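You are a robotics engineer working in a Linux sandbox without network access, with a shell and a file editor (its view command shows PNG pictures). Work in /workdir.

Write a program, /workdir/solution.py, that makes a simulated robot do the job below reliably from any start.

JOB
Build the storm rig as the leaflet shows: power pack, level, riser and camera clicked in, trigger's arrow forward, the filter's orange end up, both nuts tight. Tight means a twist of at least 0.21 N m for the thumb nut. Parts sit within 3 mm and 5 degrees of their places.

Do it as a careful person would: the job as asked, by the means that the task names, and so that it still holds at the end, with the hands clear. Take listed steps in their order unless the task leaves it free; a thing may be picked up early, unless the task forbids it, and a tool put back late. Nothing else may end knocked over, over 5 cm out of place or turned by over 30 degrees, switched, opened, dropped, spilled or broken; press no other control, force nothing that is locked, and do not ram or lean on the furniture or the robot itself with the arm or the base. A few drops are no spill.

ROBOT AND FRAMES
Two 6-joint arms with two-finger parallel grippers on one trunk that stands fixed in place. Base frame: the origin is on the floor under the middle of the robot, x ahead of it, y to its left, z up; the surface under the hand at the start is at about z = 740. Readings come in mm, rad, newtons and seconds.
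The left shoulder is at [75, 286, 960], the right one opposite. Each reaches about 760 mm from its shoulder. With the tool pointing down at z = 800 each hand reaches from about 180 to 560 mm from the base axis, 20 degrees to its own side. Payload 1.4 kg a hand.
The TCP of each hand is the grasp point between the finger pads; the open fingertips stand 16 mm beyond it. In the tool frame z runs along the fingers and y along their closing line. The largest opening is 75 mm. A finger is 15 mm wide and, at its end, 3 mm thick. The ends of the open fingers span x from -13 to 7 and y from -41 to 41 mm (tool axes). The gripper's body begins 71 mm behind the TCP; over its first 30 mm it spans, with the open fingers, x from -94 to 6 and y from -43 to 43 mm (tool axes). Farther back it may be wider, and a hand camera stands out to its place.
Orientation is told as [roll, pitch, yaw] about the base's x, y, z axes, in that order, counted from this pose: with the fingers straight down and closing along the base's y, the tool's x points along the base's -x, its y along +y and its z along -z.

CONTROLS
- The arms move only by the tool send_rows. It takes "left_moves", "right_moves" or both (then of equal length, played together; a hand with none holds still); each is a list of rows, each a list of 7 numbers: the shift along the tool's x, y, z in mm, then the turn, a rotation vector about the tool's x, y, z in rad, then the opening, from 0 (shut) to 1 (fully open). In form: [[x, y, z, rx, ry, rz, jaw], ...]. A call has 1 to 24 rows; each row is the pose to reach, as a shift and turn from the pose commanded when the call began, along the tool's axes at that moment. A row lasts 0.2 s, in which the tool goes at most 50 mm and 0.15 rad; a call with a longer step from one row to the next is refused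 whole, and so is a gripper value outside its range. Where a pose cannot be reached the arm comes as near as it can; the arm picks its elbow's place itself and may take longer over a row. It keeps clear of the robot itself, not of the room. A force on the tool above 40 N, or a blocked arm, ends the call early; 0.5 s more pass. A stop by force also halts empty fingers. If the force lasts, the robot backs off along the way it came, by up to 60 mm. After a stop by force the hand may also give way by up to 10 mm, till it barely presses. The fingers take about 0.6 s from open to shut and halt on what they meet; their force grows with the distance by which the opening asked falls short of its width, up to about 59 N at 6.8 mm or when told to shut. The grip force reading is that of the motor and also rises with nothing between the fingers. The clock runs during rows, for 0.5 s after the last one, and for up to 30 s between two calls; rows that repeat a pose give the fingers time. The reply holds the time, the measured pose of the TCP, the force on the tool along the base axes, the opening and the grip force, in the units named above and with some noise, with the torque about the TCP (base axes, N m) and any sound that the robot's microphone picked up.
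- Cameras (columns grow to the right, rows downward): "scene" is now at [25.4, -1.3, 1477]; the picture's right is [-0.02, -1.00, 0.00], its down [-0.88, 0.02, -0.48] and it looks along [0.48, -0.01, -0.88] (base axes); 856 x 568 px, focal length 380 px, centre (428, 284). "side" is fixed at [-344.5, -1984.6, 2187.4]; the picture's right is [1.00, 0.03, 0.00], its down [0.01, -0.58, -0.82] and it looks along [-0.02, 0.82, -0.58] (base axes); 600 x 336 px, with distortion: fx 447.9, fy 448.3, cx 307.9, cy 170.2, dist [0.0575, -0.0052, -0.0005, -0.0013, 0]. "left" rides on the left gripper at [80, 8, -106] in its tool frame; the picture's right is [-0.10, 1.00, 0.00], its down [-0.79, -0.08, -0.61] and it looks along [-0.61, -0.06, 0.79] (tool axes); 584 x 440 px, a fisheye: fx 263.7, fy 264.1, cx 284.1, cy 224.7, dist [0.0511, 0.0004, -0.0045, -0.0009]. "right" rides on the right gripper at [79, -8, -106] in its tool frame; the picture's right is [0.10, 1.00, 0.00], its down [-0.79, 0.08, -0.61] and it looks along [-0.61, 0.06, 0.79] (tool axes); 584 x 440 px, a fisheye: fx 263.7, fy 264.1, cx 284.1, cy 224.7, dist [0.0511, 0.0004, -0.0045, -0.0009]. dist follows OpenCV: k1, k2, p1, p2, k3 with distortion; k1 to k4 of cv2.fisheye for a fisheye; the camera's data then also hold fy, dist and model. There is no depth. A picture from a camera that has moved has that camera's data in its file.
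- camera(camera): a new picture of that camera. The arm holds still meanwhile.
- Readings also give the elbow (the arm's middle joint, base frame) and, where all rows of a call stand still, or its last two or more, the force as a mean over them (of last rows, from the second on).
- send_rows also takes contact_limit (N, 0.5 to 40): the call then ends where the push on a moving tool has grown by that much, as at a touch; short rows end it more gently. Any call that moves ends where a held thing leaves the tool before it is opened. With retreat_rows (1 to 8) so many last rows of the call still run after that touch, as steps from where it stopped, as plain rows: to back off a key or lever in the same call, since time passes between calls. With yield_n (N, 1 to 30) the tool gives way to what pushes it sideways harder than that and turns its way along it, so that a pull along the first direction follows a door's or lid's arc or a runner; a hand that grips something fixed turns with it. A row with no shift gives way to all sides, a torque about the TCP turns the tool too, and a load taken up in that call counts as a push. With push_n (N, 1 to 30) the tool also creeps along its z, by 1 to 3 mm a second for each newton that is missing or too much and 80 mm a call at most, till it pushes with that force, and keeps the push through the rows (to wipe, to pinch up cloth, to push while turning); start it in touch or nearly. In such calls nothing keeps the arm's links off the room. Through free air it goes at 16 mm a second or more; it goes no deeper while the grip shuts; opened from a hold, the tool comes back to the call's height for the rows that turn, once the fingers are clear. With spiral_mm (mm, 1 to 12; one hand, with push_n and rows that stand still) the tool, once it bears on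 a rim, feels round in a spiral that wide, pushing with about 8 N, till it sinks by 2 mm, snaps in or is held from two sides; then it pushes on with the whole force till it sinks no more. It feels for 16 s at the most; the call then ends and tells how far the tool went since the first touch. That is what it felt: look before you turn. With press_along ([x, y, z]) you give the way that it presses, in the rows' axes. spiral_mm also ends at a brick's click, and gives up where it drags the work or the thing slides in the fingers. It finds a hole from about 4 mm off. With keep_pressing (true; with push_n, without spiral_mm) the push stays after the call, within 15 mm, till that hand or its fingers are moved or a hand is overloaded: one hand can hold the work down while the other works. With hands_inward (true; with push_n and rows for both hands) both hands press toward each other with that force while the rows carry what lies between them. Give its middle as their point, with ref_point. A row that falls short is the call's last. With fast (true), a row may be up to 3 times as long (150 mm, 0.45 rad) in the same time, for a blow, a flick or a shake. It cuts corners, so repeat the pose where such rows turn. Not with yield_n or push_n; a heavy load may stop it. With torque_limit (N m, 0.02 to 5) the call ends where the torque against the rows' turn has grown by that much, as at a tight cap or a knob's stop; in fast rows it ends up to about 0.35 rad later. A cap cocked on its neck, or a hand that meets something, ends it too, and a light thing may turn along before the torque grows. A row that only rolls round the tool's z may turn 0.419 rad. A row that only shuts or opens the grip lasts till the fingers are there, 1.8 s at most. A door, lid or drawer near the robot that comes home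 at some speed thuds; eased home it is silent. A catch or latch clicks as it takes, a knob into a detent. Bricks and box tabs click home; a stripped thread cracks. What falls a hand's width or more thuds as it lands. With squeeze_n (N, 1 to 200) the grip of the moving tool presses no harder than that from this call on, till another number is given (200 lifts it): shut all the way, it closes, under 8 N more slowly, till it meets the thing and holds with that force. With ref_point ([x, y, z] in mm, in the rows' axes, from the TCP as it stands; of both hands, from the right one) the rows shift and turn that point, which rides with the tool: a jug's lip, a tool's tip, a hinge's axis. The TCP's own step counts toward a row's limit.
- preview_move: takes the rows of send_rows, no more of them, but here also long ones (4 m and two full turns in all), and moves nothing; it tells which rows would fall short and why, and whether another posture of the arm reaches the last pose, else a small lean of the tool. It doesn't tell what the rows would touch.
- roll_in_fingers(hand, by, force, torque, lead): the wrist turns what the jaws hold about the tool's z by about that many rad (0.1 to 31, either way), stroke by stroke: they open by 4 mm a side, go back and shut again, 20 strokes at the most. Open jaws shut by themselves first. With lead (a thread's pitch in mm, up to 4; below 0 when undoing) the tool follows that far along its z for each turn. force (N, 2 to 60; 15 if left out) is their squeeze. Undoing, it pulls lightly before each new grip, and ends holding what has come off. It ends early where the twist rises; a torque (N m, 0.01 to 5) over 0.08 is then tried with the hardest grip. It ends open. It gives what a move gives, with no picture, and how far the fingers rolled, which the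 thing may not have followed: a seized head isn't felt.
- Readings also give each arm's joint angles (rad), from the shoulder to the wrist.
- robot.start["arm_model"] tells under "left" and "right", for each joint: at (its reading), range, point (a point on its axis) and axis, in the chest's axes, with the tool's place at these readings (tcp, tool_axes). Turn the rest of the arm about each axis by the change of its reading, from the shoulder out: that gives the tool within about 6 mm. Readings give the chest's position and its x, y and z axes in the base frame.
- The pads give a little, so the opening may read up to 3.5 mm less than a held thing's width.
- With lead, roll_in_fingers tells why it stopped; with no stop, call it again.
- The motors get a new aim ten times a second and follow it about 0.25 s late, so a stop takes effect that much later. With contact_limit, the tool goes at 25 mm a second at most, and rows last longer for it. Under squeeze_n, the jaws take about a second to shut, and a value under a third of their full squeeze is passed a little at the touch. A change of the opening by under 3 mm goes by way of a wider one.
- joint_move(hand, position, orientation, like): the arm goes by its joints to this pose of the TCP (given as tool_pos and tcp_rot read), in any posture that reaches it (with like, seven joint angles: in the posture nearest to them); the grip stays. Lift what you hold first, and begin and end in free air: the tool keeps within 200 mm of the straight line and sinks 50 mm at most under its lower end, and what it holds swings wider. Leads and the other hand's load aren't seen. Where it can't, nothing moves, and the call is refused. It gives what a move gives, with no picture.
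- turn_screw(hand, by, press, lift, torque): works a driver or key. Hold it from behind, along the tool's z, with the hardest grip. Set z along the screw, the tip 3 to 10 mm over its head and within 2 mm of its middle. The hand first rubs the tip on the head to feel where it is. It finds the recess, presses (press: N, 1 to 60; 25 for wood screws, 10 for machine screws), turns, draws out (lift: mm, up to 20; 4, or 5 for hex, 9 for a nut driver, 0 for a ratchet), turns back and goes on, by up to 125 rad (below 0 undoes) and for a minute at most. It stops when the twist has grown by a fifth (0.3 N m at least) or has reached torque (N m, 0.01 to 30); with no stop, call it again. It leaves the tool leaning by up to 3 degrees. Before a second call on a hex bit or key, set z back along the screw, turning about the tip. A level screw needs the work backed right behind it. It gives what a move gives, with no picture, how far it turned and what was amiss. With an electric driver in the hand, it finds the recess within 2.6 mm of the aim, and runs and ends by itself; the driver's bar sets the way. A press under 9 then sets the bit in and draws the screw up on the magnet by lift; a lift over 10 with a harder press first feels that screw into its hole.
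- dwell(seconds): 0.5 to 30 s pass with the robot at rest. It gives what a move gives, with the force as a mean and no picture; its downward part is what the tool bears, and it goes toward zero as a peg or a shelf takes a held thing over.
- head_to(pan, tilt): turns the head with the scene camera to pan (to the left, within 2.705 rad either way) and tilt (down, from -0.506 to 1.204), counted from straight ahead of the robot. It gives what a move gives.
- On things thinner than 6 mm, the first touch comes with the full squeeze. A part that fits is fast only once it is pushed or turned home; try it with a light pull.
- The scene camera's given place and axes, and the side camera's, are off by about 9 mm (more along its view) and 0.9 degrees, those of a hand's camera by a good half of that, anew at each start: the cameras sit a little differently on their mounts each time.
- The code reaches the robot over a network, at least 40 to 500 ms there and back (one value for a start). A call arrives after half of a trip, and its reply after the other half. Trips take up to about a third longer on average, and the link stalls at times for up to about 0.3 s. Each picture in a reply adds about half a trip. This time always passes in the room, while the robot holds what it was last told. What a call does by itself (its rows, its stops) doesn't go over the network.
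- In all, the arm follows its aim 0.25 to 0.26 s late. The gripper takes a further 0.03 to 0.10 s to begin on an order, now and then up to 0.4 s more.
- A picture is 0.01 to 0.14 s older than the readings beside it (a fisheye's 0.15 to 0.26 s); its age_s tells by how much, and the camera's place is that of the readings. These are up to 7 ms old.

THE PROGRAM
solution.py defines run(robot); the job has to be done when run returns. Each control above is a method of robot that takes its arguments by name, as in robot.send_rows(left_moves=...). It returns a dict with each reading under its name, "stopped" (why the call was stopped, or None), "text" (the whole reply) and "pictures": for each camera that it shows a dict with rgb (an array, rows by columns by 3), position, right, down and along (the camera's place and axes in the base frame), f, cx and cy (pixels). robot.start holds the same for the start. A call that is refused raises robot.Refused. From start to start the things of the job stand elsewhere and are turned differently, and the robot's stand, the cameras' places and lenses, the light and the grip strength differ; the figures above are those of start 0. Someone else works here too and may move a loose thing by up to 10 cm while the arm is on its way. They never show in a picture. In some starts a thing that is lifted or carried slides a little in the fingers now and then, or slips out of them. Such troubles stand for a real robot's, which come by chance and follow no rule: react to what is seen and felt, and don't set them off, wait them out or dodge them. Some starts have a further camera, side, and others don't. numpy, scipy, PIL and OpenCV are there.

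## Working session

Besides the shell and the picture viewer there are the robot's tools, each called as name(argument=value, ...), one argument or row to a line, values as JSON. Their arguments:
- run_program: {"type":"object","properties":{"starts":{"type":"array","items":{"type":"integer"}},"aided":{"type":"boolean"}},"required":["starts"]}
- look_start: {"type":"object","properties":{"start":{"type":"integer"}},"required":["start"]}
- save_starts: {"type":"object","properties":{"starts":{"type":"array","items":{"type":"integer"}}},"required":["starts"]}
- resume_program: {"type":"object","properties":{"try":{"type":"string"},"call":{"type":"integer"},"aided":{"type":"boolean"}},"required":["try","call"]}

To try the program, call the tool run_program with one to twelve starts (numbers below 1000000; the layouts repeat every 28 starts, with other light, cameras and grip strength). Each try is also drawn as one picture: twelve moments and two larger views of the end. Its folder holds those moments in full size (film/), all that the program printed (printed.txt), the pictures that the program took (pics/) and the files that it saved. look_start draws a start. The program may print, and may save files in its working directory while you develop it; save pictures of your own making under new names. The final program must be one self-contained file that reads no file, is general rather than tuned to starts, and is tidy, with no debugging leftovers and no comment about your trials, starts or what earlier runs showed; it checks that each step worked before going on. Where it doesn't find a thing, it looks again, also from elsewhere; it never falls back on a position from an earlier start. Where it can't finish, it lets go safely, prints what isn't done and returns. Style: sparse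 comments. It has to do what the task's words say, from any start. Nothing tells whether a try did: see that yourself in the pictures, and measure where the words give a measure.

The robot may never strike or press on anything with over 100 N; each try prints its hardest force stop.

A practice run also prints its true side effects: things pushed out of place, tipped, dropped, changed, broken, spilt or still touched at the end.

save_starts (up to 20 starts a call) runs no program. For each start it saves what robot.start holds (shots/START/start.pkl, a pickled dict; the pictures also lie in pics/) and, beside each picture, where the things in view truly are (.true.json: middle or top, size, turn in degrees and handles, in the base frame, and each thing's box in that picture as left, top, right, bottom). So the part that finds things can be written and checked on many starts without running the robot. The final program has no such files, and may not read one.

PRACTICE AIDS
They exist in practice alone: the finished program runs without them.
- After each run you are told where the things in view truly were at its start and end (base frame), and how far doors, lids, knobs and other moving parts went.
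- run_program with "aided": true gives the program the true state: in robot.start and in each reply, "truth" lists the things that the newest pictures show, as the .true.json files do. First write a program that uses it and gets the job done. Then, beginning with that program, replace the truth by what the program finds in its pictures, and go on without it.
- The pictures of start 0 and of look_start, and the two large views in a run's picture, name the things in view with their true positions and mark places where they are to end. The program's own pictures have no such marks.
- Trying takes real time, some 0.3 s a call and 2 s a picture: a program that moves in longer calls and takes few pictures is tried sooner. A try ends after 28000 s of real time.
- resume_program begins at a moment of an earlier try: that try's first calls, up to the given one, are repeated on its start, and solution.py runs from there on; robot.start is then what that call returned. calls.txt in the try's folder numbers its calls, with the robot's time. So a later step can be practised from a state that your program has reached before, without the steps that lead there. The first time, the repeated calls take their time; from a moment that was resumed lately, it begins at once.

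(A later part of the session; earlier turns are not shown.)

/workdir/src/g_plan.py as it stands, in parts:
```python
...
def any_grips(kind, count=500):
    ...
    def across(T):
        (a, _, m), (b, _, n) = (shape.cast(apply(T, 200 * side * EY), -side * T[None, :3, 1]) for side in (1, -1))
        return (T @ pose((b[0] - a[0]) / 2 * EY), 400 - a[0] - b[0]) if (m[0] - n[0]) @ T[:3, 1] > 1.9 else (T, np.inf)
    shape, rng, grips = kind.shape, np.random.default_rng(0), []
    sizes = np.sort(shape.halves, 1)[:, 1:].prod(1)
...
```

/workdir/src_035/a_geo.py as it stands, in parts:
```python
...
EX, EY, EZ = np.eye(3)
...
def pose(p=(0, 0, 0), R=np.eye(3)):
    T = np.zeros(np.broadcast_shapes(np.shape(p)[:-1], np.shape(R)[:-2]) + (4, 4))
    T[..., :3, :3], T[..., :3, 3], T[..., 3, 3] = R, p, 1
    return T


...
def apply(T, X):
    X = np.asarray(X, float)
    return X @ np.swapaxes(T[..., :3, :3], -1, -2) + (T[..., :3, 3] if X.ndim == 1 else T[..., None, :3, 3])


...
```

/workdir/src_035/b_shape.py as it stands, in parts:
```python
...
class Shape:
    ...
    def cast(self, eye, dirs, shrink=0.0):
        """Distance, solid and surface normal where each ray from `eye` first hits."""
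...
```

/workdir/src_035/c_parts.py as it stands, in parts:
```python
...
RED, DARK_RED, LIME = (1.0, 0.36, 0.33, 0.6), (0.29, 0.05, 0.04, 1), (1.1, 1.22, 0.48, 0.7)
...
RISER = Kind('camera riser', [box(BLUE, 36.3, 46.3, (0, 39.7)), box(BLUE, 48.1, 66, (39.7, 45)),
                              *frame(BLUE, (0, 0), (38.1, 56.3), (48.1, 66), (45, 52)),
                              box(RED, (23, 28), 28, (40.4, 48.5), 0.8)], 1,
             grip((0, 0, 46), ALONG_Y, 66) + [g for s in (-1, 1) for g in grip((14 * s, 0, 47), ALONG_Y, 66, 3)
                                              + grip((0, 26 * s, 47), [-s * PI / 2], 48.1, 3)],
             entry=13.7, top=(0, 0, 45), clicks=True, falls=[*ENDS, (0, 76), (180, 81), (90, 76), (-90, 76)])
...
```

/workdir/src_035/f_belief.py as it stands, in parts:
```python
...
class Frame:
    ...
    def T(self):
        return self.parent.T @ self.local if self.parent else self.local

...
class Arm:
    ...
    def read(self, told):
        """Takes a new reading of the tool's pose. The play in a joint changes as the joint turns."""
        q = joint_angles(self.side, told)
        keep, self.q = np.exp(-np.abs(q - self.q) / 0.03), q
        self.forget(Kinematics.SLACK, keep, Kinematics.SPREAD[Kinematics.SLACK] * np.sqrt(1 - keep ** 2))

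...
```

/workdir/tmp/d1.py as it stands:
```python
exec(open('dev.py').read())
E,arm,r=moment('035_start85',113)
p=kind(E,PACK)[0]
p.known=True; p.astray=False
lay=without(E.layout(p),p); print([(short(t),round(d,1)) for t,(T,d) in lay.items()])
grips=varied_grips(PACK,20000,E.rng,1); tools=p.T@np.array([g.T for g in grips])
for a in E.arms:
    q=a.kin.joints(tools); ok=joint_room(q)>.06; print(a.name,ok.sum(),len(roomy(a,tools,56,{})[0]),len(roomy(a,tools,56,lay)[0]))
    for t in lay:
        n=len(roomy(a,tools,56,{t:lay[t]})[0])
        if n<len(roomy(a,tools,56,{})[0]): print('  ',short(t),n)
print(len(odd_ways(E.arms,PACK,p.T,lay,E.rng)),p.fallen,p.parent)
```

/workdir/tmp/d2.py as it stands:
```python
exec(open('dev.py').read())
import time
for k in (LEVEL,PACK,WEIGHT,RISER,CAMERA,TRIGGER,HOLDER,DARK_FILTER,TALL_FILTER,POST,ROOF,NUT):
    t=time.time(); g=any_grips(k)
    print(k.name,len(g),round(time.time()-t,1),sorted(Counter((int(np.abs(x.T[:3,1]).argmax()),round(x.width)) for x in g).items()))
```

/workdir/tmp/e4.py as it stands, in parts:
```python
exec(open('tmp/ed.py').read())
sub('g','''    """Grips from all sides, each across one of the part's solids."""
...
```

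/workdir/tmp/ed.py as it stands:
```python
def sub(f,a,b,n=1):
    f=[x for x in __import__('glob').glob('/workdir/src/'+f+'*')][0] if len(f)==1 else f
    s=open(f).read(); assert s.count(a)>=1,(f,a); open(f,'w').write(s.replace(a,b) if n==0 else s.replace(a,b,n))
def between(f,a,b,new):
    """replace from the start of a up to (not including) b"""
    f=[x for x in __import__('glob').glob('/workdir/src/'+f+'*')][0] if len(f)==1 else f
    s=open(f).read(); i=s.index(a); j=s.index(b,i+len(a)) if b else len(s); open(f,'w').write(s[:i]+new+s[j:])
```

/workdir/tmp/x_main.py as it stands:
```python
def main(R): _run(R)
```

```bash
cd /workdir && cat src/i_hands.py src/e_arm.py
```

```text
# ---------------------------------------------------------------- moving

PARKED = np.array([-1.5, -0.1, 1.8, 1.3, 1.57, 0])
ROW_MM, ROW_RAD, ROWS = 44.0, 0.13, 24


def paced(start, poses, limits):
    """Picks rows from closely spaced poses, so that the hand starts and stops gently and keeps to the limits."""
    shift, turn = gap(np.vstack([start[None], poses[:-1]]), poses)
    steps = np.maximum(shift, turn * ROW_MM / ROW_RAD)
    gone = np.cumsum(steps)
    limits = np.minimum(limits, np.sqrt(36 + 18 * np.minimum(gone, gone[-1] - gone)))
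    rows, spent = [], 0.0
    for i, cost in enumerate(steps / limits):
        if spent + cost > 1 and i:
            rows.append(poses[i - 1])
            spent = 0.0
        spent += cost
    return np.array(rows + [poses[-1]])


class Hands(Eyes):
    def other(self, arm):
        return self.arms[arm is self.arms[0]]

    def layout(self, base=None):
        """The things that no hand holds, with their doubt against `base` or the plate, and where lost ones may stand."""
        free = [t for t in self.present() if not any(t.rides_on(arm) for arm in self.arms)]
        lurking = {Ghost(t.shape, (t, i)): (T, 3) for t in self.things if t.astray for i, T in enumerate(t.haunts[:2])}
        return {t: (t.T, min(t.doubt(base or self.plate), 20)) for t in free} | lurking

    def obstacles(self, arm, base=None):
        other = self.other(arm)
        return {**self.layout(base), **body(other, other.q, other.opening), **({other.held: (other.held.T, 3)} if other.held else {})}

    def command(self, name, **arguments):
        try:
            return self.take(getattr(self.robot, name)(**arguments))
        except self.robot.Refused as refusal:
            raise Setback(f'a move was refused: {refusal}')

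    def play(self, arm, rows, **options):
        """Sends rows: poses in the tool's axes."""
        arm.aim = arm.aim @ rows[-1]
        rows = [[*row.tolist(), float(arm.jaw / FULL_OPENING)] for row in untwist(np.asarray(rows))]
        reply = self.command('send_rows', **{arm.name + '_moves': rows}, **options)
        if arm.held and not arm.holds():
            part, arm.held, arm.jaw = arm.held, None, FULL_OPENING
            part.lose(fallen=True)
            part.not_at.clear()
            arm.bear(0)
            raise Setback(f'the {part.kind.name} slipped out of the fingers')
        return reply

    def follow(self, arm, q, limits=ROW_MM, **options):
        """Runs along closely spaced joint readings. Gives the reply of a call that was stopped, else None."""
        poses = paced(arm.told(arm.q), arm.told(q), limits)
        poses = np.vstack([poses, poses[[-1, -1]]])
        for part in np.array_split(poses, -(-len(poses) // (ROWS - 2))):
            rows = inv(arm.told(arm.q)) @ part
            first = untwist(rows[0])
            extra = int(max(norm(first[:3]) / (ROW_MM + 3), norm(first[3:]) / (ROW_RAD + 0.01)))
            reply = self.play(arm, [*line(np.eye(4), rows[0], extra + 1)[:-1], *rows], **options)
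            if reply['stopped']:
                return reply
            shift, turn = gap(arm.told(arm.q), part[-1])
            if shift > 25 or turn > 0.15:
                raise Setback(f'the {arm.name} arm fell short of its way')
        return None

    def straight(self, arm, T, speed=ROW_MM, **options):
        shift, turn = gap(arm.T, T)
        q = arm.kin.joints(line(arm.T, T, int(max(shift, 300 * turn)) + 1))
        if joint_room(q[-1]) < -0.01:
            raise Setback(f'the {arm.name} arm cannot reach there')
        return self.follow(arm, q, speed, **options)

    def reach(self, arm, T, within=0.6, speed=ROW_MM, **options):
        """Goes straight to T and takes up what the soft joints leave."""
        for _ in range(3):
            shift, turn = gap(arm.T, T)
            if max(shift, 120 * turn) < within:
                break
            if self.straight(arm, T, speed, **options) and gap(arm.T, T)[0] > 3:
                raise Setback(f'the {arm.name} hand met something on its way')

    def travel(self, arm, q):
        """Goes to joint readings: an empty hand high over anything that may have been moved, a load low."""
        if joint_room(q) < -0.03:
            raise NoWay(f'the {arm.name} arm cannot reach there')
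        things = self.layout()
        load = apply(inv(arm.T) @ arm.held.T, arm.held.shape.skin) if arm.held else ()
        for floor in [TABLE + 6] if arm.held else [TABLE + 95, TABLE]:
            found = route(arm, q, max(arm.opening, arm.jaw), self.obstacles(arm), load, floor,
                          lambda X: fall_risk(X, things, self.table), self.rng)
            if found:
                if self.follow(arm, found[0], np.clip(1.1 * found[1], 10, ROW_MM)):
                    raise Setback(f'the {arm.name} arm was stopped on its way')
                return
        raise NoWay(f'there is no free way for the {arm.name} arm')

    def park(self, arm):
        if np.abs(arm.q - PARKED).max() > 0.1:
            self.travel(arm, PARKED)

    def go(self, arm, T):
        if not self.other(arm).held:
            self.park(self.other(arm))
        self.travel(arm, arm.kin.joints(T))

    def set_jaw(self, arm, opening, **options):
        arm.jaw = opening
        return self.play(arm, [np.eye(4)], **options)

    def swing_clear(self):
        """Lifts both hands over anything that may stand on the table and swings them aside."""
        for arm in self.arms:
            high = np.clip(arm.q - (0, 0.22, 0, 0, 0, 0), *(LIMITS + (0.05, -0.05)).T)
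            q = np.vstack([joint_line(arm, arm.q, high, 4.0)[1:], joint_line(arm, high, PARKED, 4.0)[1:]])
            if self.follow(arm, q):
                raise Setback(f'the {arm.name} arm met something on its way')

    def viewpoints(self, arm, point, near, far, layout, count=160):
        """Joint readings at which the hand's camera has a free view of a point."""
        heading = np.arctan2(point[1] + 300 * arm.side, point[0] - 60)
        yaw, tilt, across, up, distance = self.rng.uniform([-1.1, -0.15, -0.4, 0.15, near],
                                                           [1.1, 0.75, 0.4, 0.5, far], (count, 5)).T
        cameras = spin(2, heading + yaw) @ spin(1, -tilt) @ TOOL_DOWN @ arm.camera.local
        rays = (cameras[:, :3, :3] @ unit(np.c_[across, -up, np.ones(count)])[..., None])[..., 0]
        cameras[:, :3, 3] = point - distance[:, None] * rays
        q = arm.kin.joints(cameras @ inv(arm.camera.local))
        sight = point + np.linspace(0.12, 0.8, 30)[:, None] * (cameras[:, None, :3, 3] - point)
        screens = {thing: (T, 0) for thing, (T, _) in layout.items() if thing in self.present() and thing is not self.other(arm).held}
        hidden = (distances(screens | {Ghost(SHELF, 0): (np.eye(4), 12)}, sight, 0) < 5).any(1)
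        things, table, own = clearance(arm, q, FULL_OPENING, layout)
        free = (joint_room(q) > 0.15) & (things > 22) & (table > 45) & (own > 10)
        return q[free & ~hidden] if (free & ~hidden).any() else q[free]

    def visit(self, arms, point, span=(200, 300), eyes=(), face=0 * EZ):
        """Looks at a point with a hand's camera, from the side `face` and not from that of `eyes`. None if no arm can."""
        def cost(option):
            arm, q = option
            side = unit(apply(arm.kin.frames(q)[3], arm.camera.local[:3, 3]) - point)
            return norm(q - arm.q) + 12 * max((side @ unit(eye - point) for eye in eyes), default=0) - 24 * side @ face
        options = [(arm, q) for arm in arms for q in self.viewpoints(arm, point, *span, self.layout())[:30 if eyes else 6]]
        for arm, q in sorted(options, key=cost)[:3]:
            try:
                self.park(self.other(arm))
                self.travel(arm, q)
            except NoWay:
                continue
            return self.look(arm)[0]
        return None


# ---------------------------------------------------------------- arm model

LIMITS = np.array([[-2.583, 3.019], [-1.536, 2.059], [0.45, 3.054], [-1.536, 1.536], [0.15, 2.99], [-2.059, 2.059]])
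UPPER_ARM, FOREARM, ELBOW_BEND, WRIST = 264.0, np.hypot(60, 245), np.arctan2(60, 245), 74.0
FLANGE = pose((44, 0, 166.4))
TOOL_DOWN = pose(R=np.diag([-1.0, 1, -1]))
FULL_OPENING = 75.0
# Sections of a finger: z, back x, front x, thickness.
FINGER = np.array([(16, -5.3, 4.5, 2.9), (2, -17.8, 4.7, 5.2), (-14, -28.2, 5.6, 7.8), (-34, -41.1, 5.0, 16.9),
                   (-52, -57.1, 5.4, 23.9), (-62, -95, 7, 25), (-76, -95, 7, 25)])


def link_frames(side, q):
    """Frames of the upper arm, forearm, wrist and tool for joint angles (..., 6)."""
    q = np.moveaxis(q, -1, 0)
    upper = pose((60, -300 * side, 960)) @ spin(2, side * q[0]) @ pose((20, 0, 0)) @ spin(1, q[1])
    fore = upper @ pose((0, 0, UPPER_ARM)) @ spin(1, q[2])
    wrist = fore @ pose((-60, 0, 245)) @ spin(1, q[3]) @ pose((0, 0, WRIST))
    tool = wrist @ spin(0, side * q[4]) @ spin(1, q[5]) @ spin(0, -side * PI / 2) @ FLANGE
    return upper, fore, wrist, tool


def joint_angles(side, T):
    hand = T @ inv(FLANGE) @ spin(0, side * PI / 2)
    x, y, z = np.moveaxis(hand[..., :3, 3] - (60, -300 * side, 960), -1, 0)
    heading = np.arctan2(y, x)
    M = spin(2, -heading) @ hand
    pitch = np.arctan2(side * M[..., 0, 1], side * M[..., 2, 1]) % (2 * PI)
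    r, z = np.hypot(x, y) - 20 - WRIST * np.sin(pitch), z - WRIST * np.cos(pitch)
    elbow = np.arccos(np.clip((r * r + z * z - UPPER_ARM ** 2 - FOREARM ** 2) / (2 * UPPER_ARM * FOREARM), -1, 1))
    shoulder = np.arctan2(r, z) - np.arctan2(FOREARM * np.sin(elbow), UPPER_ARM + FOREARM * np.cos(elbow))
    return np.stack([side * heading, shoulder, elbow + ELBOW_BEND, pitch - shoulder - elbow - ELBOW_BEND,
                     np.arccos(np.clip(M[..., 1, 1], -1, 1)), np.arctan2(side * M[..., 1, 0], -side * M[..., 1, 2])], -1)


def joint_room(q):
    return np.minimum(q - LIMITS[:, 0], LIMITS[:, 1] - q).min(-1)


def levers(q):
    """How far the hand's weight acts from each joint, in units of 300 mm."""
    pitch = q[..., 1:4].sum(-1)
    wrist = (WRIST + 76 * np.sin(q[..., 4])) * np.sin(pitch)
    elbow = wrist + FOREARM * np.sin(q[..., 1] + q[..., 2] - ELBOW_BEND)
    roll = -76 * np.cos(q[..., 4]) * np.cos(pitch)
    return np.stack([0 * roll, elbow + UPPER_ARM * np.sin(q[..., 1]), elbow, wrist, roll, 0 * roll], -1) / 300


class Kinematics:
    """The true pose of a tool for its joint readings."""
    OFFSET, SAG, BASE, TIP, SLACK, LOAD = (slice(k, k + 6) for k in range(0, 36, 6))
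    MEAN = np.r_[np.zeros(6), 0, 0, 0.02, 0.03, 0.01, 0, np.zeros(6), 2.4, 0, -2.9, np.zeros(15)]
    SPREAD = np.r_[0.01, 0.01, 0.015, 0.035, 0.03, 0.04, 0, 0.01, 0.01, 0.015, 0.02, 0,
                   9, 4, 4, 0.008, 0.008, 0.003, 2, 1.5, 2, 0.005, 0.005, 0.005, np.full(6, 0.002), np.zeros(6)]

    def __init__(self, side, values):
        self.side, self.values = side, values
        root = pose((60, -300 * side, 960))
        self.base, self.tip = root @ twist(values[..., self.BASE]) @ inv(root), twist(values[..., self.TIP])

    def bend(self, q):
        v = self.values
        return v[..., self.OFFSET] + v[..., self.SLACK] + (v[..., self.SAG] + v[..., self.LOAD]) * levers(q)

    def frames(self, q):
        *links, tool = (self.base @ T for T in link_frames(self.side, q + self.bend(q)))
        return *links, tool @ self.tip

    def joints(self, T):
        true = joint_angles(self.side, inv(self.base) @ T @ inv(self.tip))
        return true - self.bend(true - self.bend(true - self.bend(true)))


def finger_shape(side, sections):
    rings = [[(b, 0, z), (f, 0, z), (f, side * t, z), (b, side * 0.6 * t, z)][::side] for z, b, f, t in sections]
    return Shape([prism(BLACK, low, high) for high, low in zip(rings, rings[1:])])


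FINGER_TIPS = {side: finger_shape(side, FINGER[:5]) for side in (-1, 1)}
FINGER_ROOTS = {side: finger_shape(side, np.array([(-49, -58, 8, 25), (-76, -95, 10, 28)])) for side in (-1, 1)}
GRIPPER_BODY = Shape([box(BLACK, (-95, 10), 92, (-125, -62))], 20)


def fingers(shapes, opening):
    return [(shape, pose((0, side * opening / 2, 0))) for side, shape in shapes.items()]


def finger_balls():
    balls = []
    for z in (14.5, 9, 2, -6, -15, -26, -39, -53, -68):
        back, front, thick = (np.interp(-z, -FINGER[:, 0], FINGER[:, k]) for k in (1, 2, 3))
        r, back = thick / 2, back - 3
        balls += [(x, r, z, r) for x in np.linspace(back + r, front + 1 - r, int((front - back) / (7 + r)) + 2)]
    return np.array(balls)


FINGER_BALLS = finger_balls()
# Balls (x, y, z, radius) that fill each link, in the link's frame.
HAND_BALLS = np.array([(x, y, -82, 16) for x in (-80, -55, -30, -7) for y in (-31, 0, 31)]
                      + [(-44, 0, z, 33) for z in (-105, -135, -166)]
                      + [(-82, 0, -108, 18), (5, 0, -120, 16), (30, 0, -120, 16), (55, 0, -120, 18), (88, 0, -118, 26)])
WRIST_BALLS = np.array([(-72, 0, 0, 42), (-35, 0, -25, 35), (0, 0, -74, 45)])
FOREARM_BALLS = np.array([(0, 0, 0, 55), (-50, 0, 10, 58), (-50, 0, 55, 55), (-55, 0, 100, 50), (-60, 0, 145, 46),
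                          (-60, 0, 190, 44)])
UPPER_BALLS = np.array([(0, 0, z, 45) for z in range(-90, 220, 50)])


def hand_balls(opening):
    finger = FINGER_BALLS + (0, opening / 2, 0, 0)
    return np.vstack([finger, finger * (1, -1, 1, 1), HAND_BALLS])


def segment_distance(X, a, b):
    """From points (n, m, 3) to the segments from a to b, each (3) or (n, 3)."""
    a, d = np.asarray(a, float)[..., None, :], (np.asarray(b, float) - a)[..., None, :]
    s = np.clip(((X - a) * d).sum(-1) / (d * d).sum(-1), 0, 1)
    return norm(X - a - s[..., None] * d)
```

```bash
cd /workdir && cat > tmp/e5.py <<'EOF'
exec(open('tmp/ed.py').read())
sub('g','''        (a, _, m), (b, _, n) = (shape.cast(apply(T, 200 * side * EY), -side * T[None, :3, 1]) for side in (1, -1))
        return (T @ pose((b[0] - a[0]) / 2 * EY), 400 - a[0] - b[0]) if (m[0] - n[0]) @ T[:3, 1] > 1.9 else (T, np.inf)
''','''        (a, i, m), (b, j, n) = (next(zip(*shape.cast(apply(T, 200 * way), -way[None] @ T[:3, :3].T))) for way in (EY, -EY))
        on_lever = kind is RISER and RED in (shape.solids[i]['colour'], shape.solids[j]['colour'])
        if on_lever or np.isinf(a + b) or (m - n) @ T[:3, 1] < 1.9:
            return T, np.inf
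        return T @ pose((b - a) / 2 * EY), 400 - a - b
''')
EOF
python tmp/e5.py && python tmp/lint.py; python mk.py tmp/x_main.py; python tmp/d2.py; python tmp/d1.py | tail -1; rm -f tmp/ready*.pkl; cat tmp/mock2.py | head -60
```

```text
arity passed.add((a, b))
unused: ['EX', 'measure']
long lines: 23 164
bubble level 500 0.6 [((0, 25), 185), ((1, 25), 172), ((2, 19), 143)]
power pack 500 0.4 [((1, 38), 131), ((1, 39), 115), ((2, 40), 254)]
round weight 500 0.4 [((0, 50), 179), ((1, 50), 153), ((2, 16), 168)]
camera riser 500 0.8 [((0, 36), 42), ((0, 48), 85), ((1, 46), 49), ((1, 66), 320), ((2, 12), 4)]
silver camera 219 5.0 [((0, 36), 7), ((0, 38), 1), ((0, 59), 3), ((1, 2), 14), ((1, 40), 13), ((1, 42), 106), ((1, 57), 67), ((1, 58), 3), ((2, 51), 3), ((2, 59), 2)]
lightning trigger 500 0.7 [((0, 34), 227), ((1, 42), 29), ((1, 45), 62), ((2, 24), 50), ((2, 30), 132)]
filter holder 500 1.0 [((0, 10), 43), ((0, 11), 34), ((1, 8), 7), ((1, 15), 8), ((1, 23), 398), ((2, 3), 5), ((2, 6), 5)]
square dark filter 500 0.5 [((1, 2), 500)]
tall graduated filter 500 0.7 [((1, 2), 500)]
roof post 500 0.6 [((0, 8), 4), ((0, 16), 247), ((1, 8), 3), ((1, 16), 246)]
rain roof 500 2.5 [((1, 14), 11), ((2, 3), 488), ((2, 24), 1)]
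thumb nut 500 0.6 [((0, 30), 197), ((1, 30), 184), ((2, 10), 8), ((2, 14), 111)]
88 True None
"""fallen parts mock: python tmp/mock2.py KIND[:rest,rest] seed0 nseeds"""
src=open('tmp/mock.py').read(); exec(src[:src.index('for s in map(int')])
def ready(s):
    f=f'tmp/ready{s}.pkl'; E,R=world(s)
    if not os.path.exists(f):
        E.attempt=None; E.swing_clear(); E.persist(E.place_plate); E.clear_the_rig(); [E.park(a) for a in E.arms]; open(f,'wb').write(pickle.dumps((freeze(E),R.r)))
    b,R.r=pickle.load(open(f,'rb')); E=R.E=thaw(b,R); R.log=[]; E.placed=E.plate.T; E.vain_searches=Counter(); return E,R
def case(K,ri,seed):
    rng=np.random.default_rng(seed*100+ri); s=int(rng.integers(28)); E,R=ready(s); step=steps_of(K)[0]
    for k in range(step):
        p=E.candidates(k)[-1] if k!=3 and k!=11 else E.candidates(k)[0]; se=E.seat_of(k); p.reset(se.base,se.at,SEAT_SPREAD); E.fitted[k]=p
    part=E.candidates(step)[0]; rest=K.rests[ri]; lay=without(E.layout(),part)
    for o in E.candidates(step)[1:]: o.kind_=o.kind; E.fitted[100]=o
    for _ in range(3000):
        u=rng.uniform(); xy=part.T[:2,3]*u+(1-u)*E.plate.T[:2,3]+rng.normal(size=2)*(25+_/20); T=standing(*xy,rng.uniform(-PI,PI))@rest; X=apply(T,K.shape.skin)
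        if flat_distances({t:(P,0) for t,(P,_) in lay.items()},X).min()>2 and (X[:,:2]>E.table[0]).all() and (X[:,:2]<E.table[1]).all() and X[:,0].min()>175: break
    part.reset(None,T,np.r_[1,1,.3,.01,.01,.02]); part.fallen=True
    return E,R,part,step,s
def report(R):
    out=[]
    for l in R.log:
        if l[0]=='step': out.append(f'{l[3][0]}{l[4]:.0f}[{l[5]:.0f}]')
        if l[0]=='down': out.append(f'>{l[1]}')
        if l[0] in('aside','drag'): out.append({'aside':'~','drag':'DRAG'}[l[0]]+l[1].split()[-1][:4]+'X'*(l[2] is None))
        if l[0]=='pass': out.append(f'PASS{l[2][0]}{l[4]:.0f}')
        if l[0]=='PRINT': out.append('!'+l[1][9:42])
    return ' '.join(out)
if __name__=='__main__' and len(sys.argv)>3:
  Builder.retrieve=lambda s,p:(p.reset(None,p.haunts[0],np.r_[1,1,.3,.01,.01,.02]),setattr(p,'known',True))
  Builder.clear_the_rig0=Builder.clear_the_rig
  for a in sys.argv[3:]:
    K=globals()[a.split(':')[0]]
    for ri in map(int,a.split(':')[1].split(',')) if ':' in a else [i for i,r in enumerate(K.rests) if r[2,2]<.99]:
        for seed in range(int(sys.argv[1]),int(sys.argv[1])+int(sys.argv[2])):
            pr=print; print=lambda *a:None; E,R,part,step,s=case(K,ri,seed); t0=time.time(); print=lambda *a:R.note('PRINT',*a); ok='ok'; xy=E.middle(part)[:2].round()
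            try: E.persist(E.do_step,step,tries=3)
            except Setback: ok='FAIL'
            print=pr; print(a.split(':')[0],ri,f'{np.degrees(lean_of(K.rests[ri])):.0f}',f's{seed} L{s}',xy,ok,report(R)[:150],f'{time.time()-t0:.0f}s',flush=True)
```

```bash
cd /workdir && cat src/h_eyes.py
```

```text
# ---------------------------------------------------------------- seeing

Fit = namedtuple('Fit', 'M prior spread info merit')
# What gives a thing away: a colour, the heights at which it shows, and the width of that patch.
CUES = {PLATE: (YELLOW, [9], 200), ROOF: (SLATE, [3], 190), LEAFLET: (PAPER, [90, 130, 170], 250),
        RISER: (BLUE, [35], 50), NUT: (RED, [10], 28), LEVEL: (LIME, [18], 18), TRIGGER: (ORANGE, [20], 36),
        FILTER_STAND: (AMBER, [85, 95], 40), CAMERA: (BLACK, [35], 100), POST_STAND: (STEEL, [40, 70, 100, 130], 14),
        PACK: (BLACK, [22], 50), WEIGHT: (GREY, [10], 48), HOLDER: (GREY, [10, 25, 45, 65], 50)}
KIT = [*CUES, WEIGHT, NUT]
IN_STANDS = {FILTER_STAND: [(DARK_FILTER, pose((0, -20.5, 5)) @ spin(0, 0.03)), (TALL_FILTER, pose((0, 20.5, 5)) @ spin(0, 0.03))],
             POST_STAND: [(POST, pose((-35, 0, 5))), (POST, pose((35, 0, 5)))]}
MERITS = (0.62, 0.48)
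UPRIGHT = np.array([0.15, 0.002, 0.002])
ADRIFT = np.array([4, 4, 4, 0.1, 0.1, 0.1])
BETWEEN_VIEWS = np.diag(np.square([1.2, 1.2, 1.2, 0.01, 0.01, 0.01]))


def on_table(shift, turn):
    return np.r_[shift, shift, UPRIGHT, turn]


class Eyes:
    """Keeps track of the arms and of the things on the table."""

    def __init__(self, robot):
        self.robot, self.belief, self.rng = robot, Belief(), np.random.default_rng(0)
        self.arms = [Arm(self.belief, name) for name in ('left', 'right')]
        self.neck = Frame(self.belief, np.eye(4), np.zeros(6))
        self.head = Frame(self.belief, np.eye(4), [6, 6, 9, 0.012, 0.012, 0.012], self.neck)
        self.sounds, self.whites, self.table = [], {}, np.array([[200.0, -600], [750, 350]])
        self.take(robot.start)
        for arm in self.arms:
            arm.mount = inv(arm.told(arm.q)) @ told_pose(robot.start['pictures'][arm.name])
            arm.camera = Frame(self.belief, arm.mount, [4, 4, 7, 0.007, 0.007, 0.007], arm)
        self.things = [Thing(self.belief, kind) for kind in sorted(KIT, key=KIT.index)]
        self.plate = self.things[0]
        for stand in self.things[:]:
            for kind, local in IN_STANDS.get(stand.kind, ()):
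                self.things.append(Thing(self.belief, kind))
                self.things[-1].reset(stand, local, [1.2, 0.8, 0.4, 0.02, 0.006, 0.015])
                self.things[-1].known, self.things[-1].rack = True, (stand, local)

    def take(self, reply):
        for arm in self.arms:
            turn = Rotation.from_euler('xyz', reply[arm.name + '_tcp_rot']).as_matrix()
            arm.read(pose(reply[arm.name + '_tool_pos'], turn) @ TOOL_DOWN)
            arm.opening = reply[arm.name + '_grip_width']
        return self.listen(reply)

    def listen(self, reply):
        self.sounds += re.findall(r'\w+', str(reply.get('heard', '')))
        return reply

    def clicked(self):
        return [sound for sound in self.sounds if sound in ('snap', 'pop')][-1:] == ['snap']

    def present(self):
        return [t for t in self.things if all(u.known for u in self.things if t.rides_on(u))]

    def riders(self, thing):
        return [t for t in self.things if t.rides_on(thing) and t.known or t is thing]

    # -- pictures

    def picture(self, arm=None):
        name = arm.name if arm else 'scene'
        return self.view(self.listen(self.robot.camera(camera=name))['pictures'][name], arm)

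    def view(self, picture, arm=None):
        if not arm:
            self.neck.local = told_pose(picture)
        view = View(picture, arm.camera if arm else self.head)
        for other in self.arms:
            links = UPPER_BALLS, FOREARM_BALLS, WRIST_BALLS, hand_balls(other.opening)
            for T, balls in zip(other.kin.frames(other.q), links[:0 if other is arm else 2 if other.held else 4]):
                view.block(apply(T, balls[:, :3]), balls[:, 3] + 3)
        spots = grid(*(np.linspace(40, n - 40, 34) for n in view.size))
        ground = self.ground(view, spots)
        bare = view.shows(spots) & (ground > self.table[0]).all(1) & (ground < self.table[1]).all(1)
        bare &= first_hits(self.scene(view), view.rays(spots))[1] < 0
        self.whites[arm] = view.balance(spots[bare], self.whites.get(arm, 150.0))
        return view

    @staticmethod
    def ground(view, uv):
        eye, rays = view.camera.T[:3, 3], view.rays(uv) @ view.camera.T[:3, :3].T
        return eye[:2] + rays[:, :2] * (TABLE - eye[2]) / np.minimum(rays[:, 2:], -0.01)

    def scene(self, view, apart=()):
        to_camera = inv(view.camera.T)
        scene = [(t.shape, to_camera @ t.T) for t in self.present() if t not in apart] + [(SHELF, to_camera @ pose((7, 0, 0)))]
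        for arm in self.arms:
            if arm.held or arm.camera is view.camera:
                hand = fingers(FINGER_ROOTS, arm.opening) + ([] if arm in apart else fingers(FINGER_TIPS, arm.opening))
                scene += [(shape, to_camera @ arm.T @ L) for shape, L in hand + [(GRIPPER_BODY, np.eye(4))]]
        return scene

    def match(self, view, thing):
        riders = self.riders(thing)
        return Match(view, [(t.shape, inv(thing.T) @ t.T) for t in riders], self.scene(view, riders), thing.fallen)

    # -- following what is known

    def fit(self, match, M, spread, turns=None):
        """The best fit near M. `turns` are tried about the subject's z on top of its doubt."""
        size, J = match.size(M), match.pixel_rates(M)[1]
        loose = np.sqrt(np.diag(J @ spread @ J.T).max() + size ** 2 * np.diag(spread)[3:].max())
        starts = [(M, M)]
        if turns is not None or loose > 2:
            pace = np.clip(3.5 / size, 0.06, 0.2)
            count = int(min(2.5 * np.sqrt(spread[5, 5]), 0.5) / pace)
            found = sorted(match.search(M, spread, np.arange(-count, count + 1) * pace if turns is None else turns),
                           key=lambda item: -item[0])
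            starts = []
            for score, N in found:
                if score > 0.7 * found[0][0] and all(gap(N, other)[1] > 0.5 for other, _ in starts):
                    starts.append((N, M if turns is None else pose(M[:3, 3], N[:3, :3])))
        fits = []
        for N, prior in starts[:4]:
            reach = np.clip(min(2.5 * loose, size / 6), 3, 9)
            N, share, info = match.refine(N, prior, spread, np.geomspace(reach, 2, 3 + (reach > 5)))
            fits.append(Fit(N, prior, spread, info, share * np.sqrt(match.colours(N)[1])))
        return max(fits, key=lambda fit: fit.merit, default=Fit(M, M, spread, np.zeros((6, 6)), 0.0))

    def accept(self, view, frame, fit):
        after = np.linalg.inv(np.linalg.inv(fit.spread) + fit.info)
        self.belief.correct(self.belief.relation(frame, view.camera), fit.spread, untwist(inv(fit.prior) @ fit.M), after)

    def expected(self, view, frame):
        M = inv(view.camera.T) @ frame.T
        blur = norm(M[:3, 3]) / view.f[0]
        noise = np.r_[np.full(3, 0.1 + 0.25 * blur), np.full(3, 0.002 + 0.002 * blur)]
        return M, self.belief.spread(frame, view.camera) + np.diag(noise ** 2)

    def see_fingers(self, view, arm):
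        match = Match(view, fingers(FINGER_TIPS, arm.opening), self.scene(view, [arm]))
        M, spread = self.expected(view, arm)
        fit = self.fit(match, M, spread)
        if fit.merit > 0.5:
            self.accept(view, arm, fit)

    def track(self, view, thing, learn=True, least=0.45):
        """True if the thing shows where it is expected, False if it should but doesn't, None if it is out of sight."""
        match, (M, spread) = self.match(view, thing), self.expected(view, thing)
        in_sight = match.colours(M)[0]
        if in_sight < 0.15:
            return None
        fit = self.fit(match, M, spread)
        shift = untwist(inv(M) @ fit.M)
        surprise = shift @ np.linalg.solve(spread, shift)
        if fit.merit > least and surprise < (40 if fit.merit < 0.7 else 80):
            if learn:
                self.accept(view, thing, fit)
            return True
        return False if in_sight > (0.6 if fit.merit > 0.15 else 0.25) else None

    def middle(self, thing):
        return apply(thing.T, thing.shape.middle)

    def loose(self):
        return [t for t in self.things if t.known and t.parent is None]

    def look(self, arm, *subjects):
        """Follows what a hand's camera shows, the subjects each by itself. Gives the view and what was seen."""
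        view, seen = self.picture(arm), {}
        away = {t: norm(self.middle(t) - view.camera.T[:3, 3]) for t in self.loose() if t.kind is not LEAFLET}
        if not arm.held:
            self.see_fingers(view, arm)
        near = sorted((t for t in away if away[t] < 330 + 2 * t.shape.reach), key=lambda t: away[t] / t.shape.reach)
        racked = [t for t in self.things if t.parent in near and t.parent.kind in IN_STANDS]
        for thing in dict.fromkeys([*near, *racked, *subjects]):
            seen[thing] = self.track(view, thing)
        for thing in near:
            in_sight = self.match(view, thing).colours(inv(view.camera.T) @ thing.T)[0]
            missed = seen[thing] is False and any(seen.values())
            if not thing.fallen and (missed or not thing.examined and in_sight > 0.7 and away[thing] < 340):
                seen[thing] = self.examine(view, thing, seen[thing])
            if seen[thing]:
                thing.misses = 0
                if thing.kind.rests and len(thing.kind.twins) == 1 and thing.front < 1.5 and away[thing] < 340:
                    self.check_front(view, thing)
        return view, seen

    def check_front(self, view, thing):
        """Some parts look much the same from behind. Adds up the evidence, and turns the part about if need be."""
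        match, (M, spread) = self.match(view, thing), self.expected(view, thing)
        ahead, about = (self.fit(match, P, spread + np.diag(on_table(2, 0.01) ** 2)) for P in (M, M @ spin(2, PI)))
        thing.front += match.favour(ahead.M, about.M) + 4 * (ahead.merit - about.merit)
        if thing.front < -0.4:
            self.note('turned about', thing.kind.name, thing.front)
            thing.front *= -1
            thing.reset(None, thing.T @ spin(2, PI), ADRIFT / 2 if thing.fallen else on_table(3, 0.04))
            self.track(view, thing)

    def examine(self, view, thing, seen):
        """Makes sure which way round a thing stands, and looks for it near by if it has been moved."""
        if thing.examined and not thing.kind.grips:
            return None
        match, spot = self.match(view, thing), self.middle(thing)[:2]
        merit = self.fit(match, *self.expected(view, thing)).merit if seen else 0.0
        if not (seen and thing.kind.round):
            seen = self.find(view, thing, max(merit + 0.04, 0.55), [spot], 4) or seen
        if not seen:
            spots = [other for other in self.likely_spots(view, thing, 8) if norm(other - spot) < 160]
            seen = any(self.find(view, thing, least, spots) for least in MERITS)
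        if not seen and norm(self.middle(thing) - view.camera.T[:3, 3]) < 340:
            thing.misses += 1
            if not thing.examined or thing.misses > 1 and thing is not self.plate:
                thing.not_at.append(spot)
                thing.lose()
        thing.examined |= seen
        return seen

    # -- finding things

    def unexplained(self, view, apart=()):
        """A mask of the pixels that show the table's top or something on it that is not accounted for."""
        uv = grid(*(np.arange(1.5, n, 4) for n in view.size))
        rays = view.rays(uv)
        free = (first_hits(self.scene(view, apart), rays, -0.5)[1] < 0) & view.shows(uv)
        return cv2.resize(np.float32(free.reshape(len(np.unique(uv[:, 0])), -1).T), tuple(view.size)) > 0.9

    def likely_spots(self, view, thing, count):
        """Places on the table where the thing's telling colour shows and nothing known accounts for it."""
        colour, heights, width = CUES[thing.kind]
        xs, ys = (np.arange(a, b, 5.0) for a, b in zip(*self.table + ((-15,), (15,))))
        uv = view.pixel(grid(heights, xs, ys)[:, [1, 2, 0]] + TABLE * EZ)
        tones = view.sample(uv, view.tones)
        sign = np.max([likeness(tones, tone(np.multiply(colour[:3], shade))) for shade in (1, colour[3])], 0)
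        sign *= np.clip(norm(tones - tone(np.ones(3))) / 0.15 - 0.5, 0, 1)
        free = view.sample(uv, np.float32(self.unexplained(view, self.riders(thing))))
        if np.ptp(colour[:3]) < 0.05:
            ground = self.ground(view, uv)
            free *= ((ground > self.table[0] + 10) & (ground < self.table[1] - 10)).all(1)
        sign, free = (cv2.GaussianBlur(v.reshape(len(heights), len(xs), -1).mean(0), (0, 0), width / 16)
                      for v in (sign * free, free))
        sign /= 0.2 + 0.8 * free
        if view.camera is not self.head:
            sign *= np.hypot(xs[:, None] - view.camera.T[0, 3], ys - view.camera.T[1, 3]) < 420
        spots = []
        while len(spots) < count and sign.max() > 0.08:
            i, j = np.unravel_index(sign.argmax(), sign.shape)
            spots.append((xs[i], ys[j]))
            cv2.circle(sign, (int(j), int(i)), int(5 + width / 10), 0, -1)
        return spots

    def scan(self, view, match, T, doubt, alike):
        """The best fit about the pose T, turned any way unless it looks alike from all sides."""
        M, seen = inv(view.camera.T) @ T, adjoint(inv(T)) @ view.camera.jacobian()
        count = 1 if alike else int(2 * PI / np.clip(6 / match.size(M), 0.13, 0.26)) + 1
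        spread = seen @ self.belief.P @ seen.T + np.diag(np.square(doubt))
        return self.weighed(match, self.fit(match, M, spread, np.arange(count) * 2 * PI / count))

    @staticmethod
    def weighed(match, fit):
        in_sight = match.colours(fit.M)[0]
        return fit._replace(merit=fit.merit * (0.7 + 0.3 * in_sight) * (in_sight > 0.35))

    def overlaps(self, thing, T):
        others = {other: (other.T, 0) for other in self.present() if not other.rides_on(thing)}
        return np.mean(distances(others, apply(T, thing.shape.skin), 0) < -2.5) > 0.15

    def ruled_out(self, thing, T, merit):
        return merit < 0.7 and any(norm(apply(T, thing.shape.middle)[:2] - wrong) < 20 for wrong in thing.not_at)

    def find(self, view, thing, merit, spots=None, shift=None):
        """Looks for a thing that stands upright on the table."""
        match, shift, best = self.match(view, thing), shift or 4 + thing.shape.reach / 7, None
        for spot in self.likely_spots(view, thing, 5) if spots is None else spots:
            fit = self.scan(view, match, standing(*spot, 0) @ pose(-match.middle * (1, 1, 0)),
                            [shift, shift, 0.6, 0.006, 0.006, 0.15], thing.kind.round)
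            if fit.merit > merit and not self.ruled_out(thing, view.camera.T @ fit.M, fit.merit):
                best, merit = fit, fit.merit
            if merit > 0.8:
                break
        if best is None:
            return False
        thing.reset(None, levelled(view.camera.T @ best.M), on_table(40, 0.3))
        thing.known, thing.misses, thing.front = True, 0, 0.0
        M, spread = self.expected(view, thing)
        N, _, info = self.match(view, thing).refine(best.M, M, spread, (2,))
        self.accept(view, thing, Fit(N, M, spread, info, merit))
        return True

    def outline_table(self, view):
        """Finds the rectangle that takes in the most of the table's colour and the least of any other."""
        xs, ys = np.arange(120, 1050, 8.0), np.arange(-1000, 800, 8.0)
        uv = view.pixel(grid(xs, ys, [TABLE]))
        off = np.abs(view.sample(uv, cv2.blur(view.tones, (3, 3))) - tone(np.ones(3)))
        gain = ((off < (0.6, 0.2, 0.2)).all(1) - 0.5) * view.sample(uv, np.float32(self.unexplained(view)))
        gain, spans = gain.reshape(len(xs), -1), [slice(None), slice(None)]
        for axis in (1, 0, 1, 0):
            total = np.cumsum(gain[spans[0]].sum(0) + 0.1 if axis else gain[:, spans[1]].sum(1) + 0.1)
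            last = (total - np.minimum.accumulate(total)).argmax()
            spans[axis] = slice(total[:last + 1].argmin(), last + 1)
        if len(xs[spans[0]]) > 30 and len(ys[spans[1]]) > 60:
            self.table = np.array([xs[spans[0]][[0, -1]], ys[spans[1]][[0, -1]]]).T

    def find_missing(self, view, merits=MERITS):
        for merit in merits:
            for thing in self.things:
                if not (thing.known or thing.fallen) and self.find(view, thing, merit):
                    thing.examined = False
                    if thing.kind is LEAFLET and view.camera is self.head:
                        self.outline_table(view)

    def survey(self):
        """Checks every thing with the head camera and looks for those that are missing."""
        view = self.picture()
        if not self.plate.known:
            self.outline_table(view)
        for thing in self.loose():
            if thing.fallen or thing.examined and not thing.kind.grips:
                continue
            if self.track(view, thing, learn=False) is False and self.find(view, thing, MERITS[0]):
                thing.examined = False
        self.find_missing(view)
        return view

    # -- finding what has fallen

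    def odd_spots(self, view, thing, count):
        """Points on the table or on things, where the picture shows the thing's colours instead of theirs."""
        if thing.kind is POST:
            return self.strips(view, thing, count)
        xs, ys = (np.arange(1.0, n, 3) for n in view.size)
        uv, eye, scene = grid(xs, ys), view.camera.T[:3, 3], self.scene(view, [thing])
        depth, owner, colours, _ = first_hits(scene, view.rays(uv), up=view.camera.T[2, :3])
        rays = view.rays(uv) @ view.camera.T[:3, :3].T
        depth = np.minimum(depth, (TABLE - eye[2]) / np.minimum(rays[:, 2], -0.01))
        X, tones = eye + depth[:, None] * rays, view.sample(uv, view.tones).reshape(len(xs), -1, 3)
        due = tone(np.where(owner[:, None] < 0, 1.0, colours)).reshape(tones.shape)
        off = np.array([tones - np.roll(due, shift, (0, 1)) for shift in grid([-1, 0, 1], [-1, 0, 1])])
        off[..., 0] -= np.clip(off[..., 0], -0.7, 0)
        own = np.max([likeness(tones, tone(shade * colour[:3])) for colour in np.unique(thing.shape.colours, axis=0)
                      for shade in (1, colour[3])], 0)

        def amid(mask):
            return cv2.erode(np.uint8(mask.reshape(own.shape)), np.ones((3, 3)))
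        fair = view.shows(uv) & ((X[:, :2] > self.table[0]) & (X[:, :2] < self.table[1])).all(1)
        fair &= owner < [shape for shape, _ in scene].index(SHELF)
        busy = norm(view.sample(uv, cv2.morphologyEx(view.tones, cv2.MORPH_GRADIENT, np.ones((3, 3))))).reshape(own.shape)
        odd = np.maximum(norm(off).min(0), 1.4 * (busy - np.median(busy)) * amid(fair & (owner < 0)))
        sign = own * np.clip(odd / 0.4 - 0.5, 0, 1) * amid(fair)
        away = norm(X[:, :2] - self.middle(thing)[:2])
        blur = np.median(thing.shape.hi - thing.shape.lo) * view.f[0] / np.median(depth[np.argsort(away)[:50]]) / 9 + 0.5
        sign = cv2.GaussianBlur(sign, (0, 0), blur).ravel() / (1 + away / 200)
        spots = []
        while len(spots) < count and sign.max() > 0.06:
            i = sign.argmax()
            spots.append(X[i] + rays[i] / min(rays[i, 2], -0.4) * np.min(thing.shape.hi - thing.shape.lo) / 2 * (1, 1, 0))
            sign[norm(uv - uv[i]) < 8 * blur] = 0
        return spots

    def strips(self, view, thing, count):
        """Points on the table about which two edges run side by side, as along a lying post."""
        centre = np.r_[self.middle(thing)[:2], TABLE + 10]
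        X = centre + grid(*[np.arange(-160, 161) * 2.5] * 2, [0])
        uv, flat = view.pixel(X), [t for t in self.loose() if t.shape.hi[2] < 45]
        fair = view.sample(uv, np.float32(self.unexplained(view, [thing, *flat])))
        fair *= ((X[:, :2] > self.table[0] + 8) & (X[:, :2] < self.table[1] - 8)).all(1)
        top = np.float32(np.c_[view.sample(uv, view.tones)[:, 0], fair]).reshape(321, 321, 2)
        sign = np.zeros((321, 321), np.float32)
        for angle in range(0, 180, 3):
            turn = cv2.getRotationMatrix2D((160, 160), angle, 1)
            light, fair = cv2.split(cv2.warpAffine(top, turn, (321, 321)))
            edge = np.minimum(np.abs(np.gradient(light, axis=0)), 0.15) * cv2.erode(fair, np.ones((3, 1)))
            edge = cv2.dilate(cv2.blur(edge, (75, 1)), np.ones((3, 1)))
            both = np.minimum(np.roll(edge, 4, 0), np.roll(edge, -4, 0))
            sign = np.maximum(sign, cv2.warpAffine(both, cv2.invertAffineTransform(turn), (321, 321)))
        spots, sign = [], sign.ravel()
        while len(spots) < count and sign.max() > 0.03:
            spots.append(X[sign.argmax()])
            sign[norm(X - spots[-1]) < 45] = 0
        return spots

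    def lying_poses(self, view, thing, spots):
        """The ways in which a fallen thing may lie at these spots or at its haunts: (merit, pose, rest), best first."""
        others, shift, found = self.scene(view, [thing]), 3 + thing.shape.reach / 6, []
        for spot, rest in itertools.product(spots, thing.kind.rests):
            fit = self.scan(view, Match(view, [(thing.shape, rest)], others, True), pose(spot),
                            [shift, shift, 3, 0.04, 0.04, 0.15], thing.kind.round and abs(rest[2, 2]) > 0.99)
            found.append((fit.merit, view.camera.T @ fit.M @ rest, rest))
        for T in thing.haunts:
            match = self.match(view, thing)
            fit = self.weighed(match, self.fit(match, inv(view.camera.T) @ T, np.diag(ADRIFT ** 2)))
            found.append((fit.merit, view.camera.T @ fit.M, None))
        found = [(merit, T, rest) for merit, T, rest in found
                 if not (self.ruled_out(thing, T, merit) or self.overlaps(thing, T))]
        return sorted(found, key=lambda item: -item[0])

    def agree(self, sights, T, root):
        """Fits one pose to several pictures, each given as a match and the inverse of its camera's pose."""
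        spread = root @ root.T
        for match, C in sights:
            fit = self.fit(match, C @ T, spread + BETWEEN_VIEWS)
            if fit.merit > 0.35:
                T, spread = inv(C) @ fit.M, np.linalg.inv(np.linalg.inv(fit.spread) + fit.info)
        fits = [self.fit(match, C @ T, BETWEEN_VIEWS) for match, C in sights]
        weights = [match.colours(fit.M)[0] + 0.05 for (match, _), fit in zip(sights, fits)]
        merits = [fit.merit * (1 + min(match.favour(fit.M), 0)) for (match, _), fit in zip(sights, fits)]
        return np.average(merits, weights=weights) * min(1, 0.6 + 0.3 * sum(weights)), T

    def decide(self, thing, sights, guesses):
        """Takes the guess at a fallen thing's pose that suits all the pictures best. False if none does."""
        options = [(*self.agree(sights, T, np.diag(ADRIFT / 4)), np.diag(ADRIFT / 4), False) for T in thing.haunts[:2]]
        for _, T, rest in guesses:
            merit, T = self.agree(sights, T, np.diag(ADRIFT))
            sunk = max(TABLE - apply(T, thing.shape.skin)[:, 2].min(), 0)
            options.append((merit - 0.05 - 0.015 * max(sunk - 2, 0), raised(T, sunk), np.diag(ADRIFT / 2), False))
            if rest is not None:
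                z = min((TABLE, self.plate.T[2, 3] + 9), key=lambda z: abs((T @ inv(rest))[2, 3] - z))
                root = adjoint(inv(rest)) * on_table(3, 0.08)
                merit, T = self.agree(sights, levelled(T @ inv(rest), z) @ rest, root)
                options.append((merit, levelled(T @ inv(rest), z) @ rest, root, z == TABLE and rest[2, 2] > 0.99))
        merit, T, root, upright = max(options, key=lambda option: option[0], default=(0, None, None, None))
        self.note('decide', thing.kind.name, [(round(o[0], 2), round(np.degrees(lean_of(o[1])))) for o in options])
        if merit > 0.42:
            thing.reset(None, T, root)
            thing.known, thing.examined, thing.fallen, thing.astray = True, True, not upright, False
        return thing.known
```

```bash
cd /workdir && (nohup python tmp/mock2.py 0 2 PACK RISER TRIGGER LEVEL NUT > tmp/mock2.out 2>&1 &); cat dev.py | head -80; cat tmp/x_main.py | head -60; grep -l "pop" runs/03[45]*/printed.txt; ls runs/035_start94 | head
```

```text
import os
os.environ['OMP_NUM_THREADS']=os.environ['OPENBLAS_NUM_THREADS']='1'
import sys,glob,pickle,json,time
from PIL import Image
for _f in sorted(glob.glob('/workdir/src/*.py')): exec(compile(open(_f).read(),_f,'exec'))
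cv2.setNumThreads(1)
np.set_printoptions(precision=2,suppress=True,linewidth=200)
def logs(pat):
    out=[]
    for f in sorted(glob.glob(f'/workdir/runs/{pat}/log.pkl')):
        for tag,c,r in pickle.load(open(f,'rb')): out.append((f.split('/')[-2],tag,c,r))
    return out
def sheet(ims,cols,name='/workdir/tmp/m.png'):
    ims=list(ims); h=max(i.shape[0] for i in ims); w=max(i.shape[1] for i in ims)
    ims=[np.pad(i,((0,h-i.shape[0]),(0,w-i.shape[1]),(0,0))) for i in ims]
    while len(ims)%cols: ims.append(np.zeros_like(ims[0]))
    Image.fromarray(np.vstack([np.hstack(ims[i:i+cols]) for i in range(0,len(ims),cols)])).save(name)
PAL=[(255,0,255),(0,255,255),(0,255,0),(255,0,0)]
def zoom(view,c,span,n=500,draw=(),gamma=.7,label=None):
    """virtual camera on point c (camera frame); draw = list of uv arrays"""
    a=unit(c); D=np.linalg.norm(c); u=unit(-EX+a[0]*a) if view.fisheye is not None else unit(EX-a[0]*a); v=np.cross(a,u); s=(np.arange(n)-n/2)*span/n
    uv=view.project(c+s[None,:,None]*u+s[:,None,None]*v).astype(np.float32)
    im=cv2.remap(view.raw,uv,None,cv2.INTER_CUBIC); im=(255*np.clip(im/255,0,1)**gamma).astype(np.uint8)
    for k,pts in enumerate(draw):
        if not len(pts): continue
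        d=view.rays(pts); d=d*(D/(d@a))[:,None]; xy=np.c_[d@u,d@v]*n/span+n/2
        for x,y in xy:
            if 0<=x<n and 0<=y<n: cv2.circle(im,(int(x*16),int(y*16)),14,PAL[k%4],-1,cv2.LINE_AA,4)
    if label is not None: cv2.putText(im,str(label),(3,16),0,.55,(255,0,0),2)
    return im
def overlay(E,view,k=1.,label=None,crop=None):
    im=cv2.resize(np.clip(view.rgb*170,0,255).astype(np.uint8),None,fx=k,fy=k,interpolation=cv2.INTER_CUBIC)
    for t in E.present():
        m=Match(view,[(t.shape,np.eye(4))],E.scene(view,[t])); M=inv(view.camera.T)@t.T
        e=m.edges(M,m.nearby(M),int(np.clip(m.size(M)*2.5*k,15,250)))
        for x,y in (e.uv+.5)*k-.5: cv2.circle(im,(int(x*16),int(y*16)),9,PAL[0],-1,cv2.LINE_AA,4)
    if crop: im=np.ascontiguousarray(im[int(crop[1]*k):int(crop[3]*k),int(crop[0]*k):int(crop[2]*k)])
    if label is not None: cv2.putText(im,str(label),(3,16),0,.55,(255,0,0),2)
    return im
def truth_of(s):
    T={}
    for f in sorted(glob.glob(f'/workdir/shots/{s%28}/pics/*.true.json')):
        for t in json.load(open(f))['things']: T[(t['name'],tuple(t['centre']))]=t
    return list(T.values())
def errors(E,truth):
    out={}
    for i,t in enumerate(E.things):
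        ts=[u for u in truth if u['name']==t.kind.name]
        if t not in E.present(): out[t]=None; continue
        if not ts: continue
        c=apply(t.T,t.shape.middle); u=min(ts,key=lambda u:norm(np.array(u['centre'])-c))
        out[t]=np.r_[c-u['centre'],0 if t.kind.round else np.degrees(wrap(yaw_of(t.T)-np.radians(u['yaw']),t.kind.period))]
    return out
def short(t): return t.kind.name.split()[-1][:4]
class Still:
    def __init__(s,start): s.start=start
def calls(run):
    d=glob.glob(f'/workdir/runs/{run}')[-1]; L=pickle.load(open(d+'/calls.pkl','rb')); n=L[0][2].get('offset',0)
    F={c:sorted(glob.glob(f'{d}/pics/*_{c}.png'),key=lambda f:int(f.split('/')[-1].split('_')[0])) for c in ('left','right','scene','side')}
    for name,kw,r,t in L:
        if name=='note': continue
        r['no']=n
        for c,p in r.get('pictures',{}).items(): p['file']=F[c].pop(0) if F.get(c) else None
        n+=1
    return L
def pic(p): return {**p,'rgb':np.array(Image.open(p['file']).convert('RGB'))}
exec(open('/workdir/rec.py').read()); np.set_printoptions(precision=2)
def start_of(L): return {**L[0][2],'pictures':{k:pic(p) for k,p in L[0][2]['pictures'].items()}}
def shots_of(E,L):
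    for name,kw,r,t in L[1:]:
        if name=='note' or 'refused' in r: continue
        if 'left_tool_pos' in r: E.take(r)
        for c,p in r['pictures'].items():
            yield {a.name:a for a in E.arms}.get(c),pic(p),r
RUNS14=[f'014_start{s}' for s in (30,31,32,34,35,36,45,47,50,52,54,55)]
def moment(run,n):
    """state just before picture call n, the view, and the arm"""
    L=calls(run); k=-1; state=None
    for name,kw,r,t in L:
        if name=='note':
def main(R): _run(R)
calls.pkl
calls.txt
film
film.png
pics
printed.txt
solution.py
```

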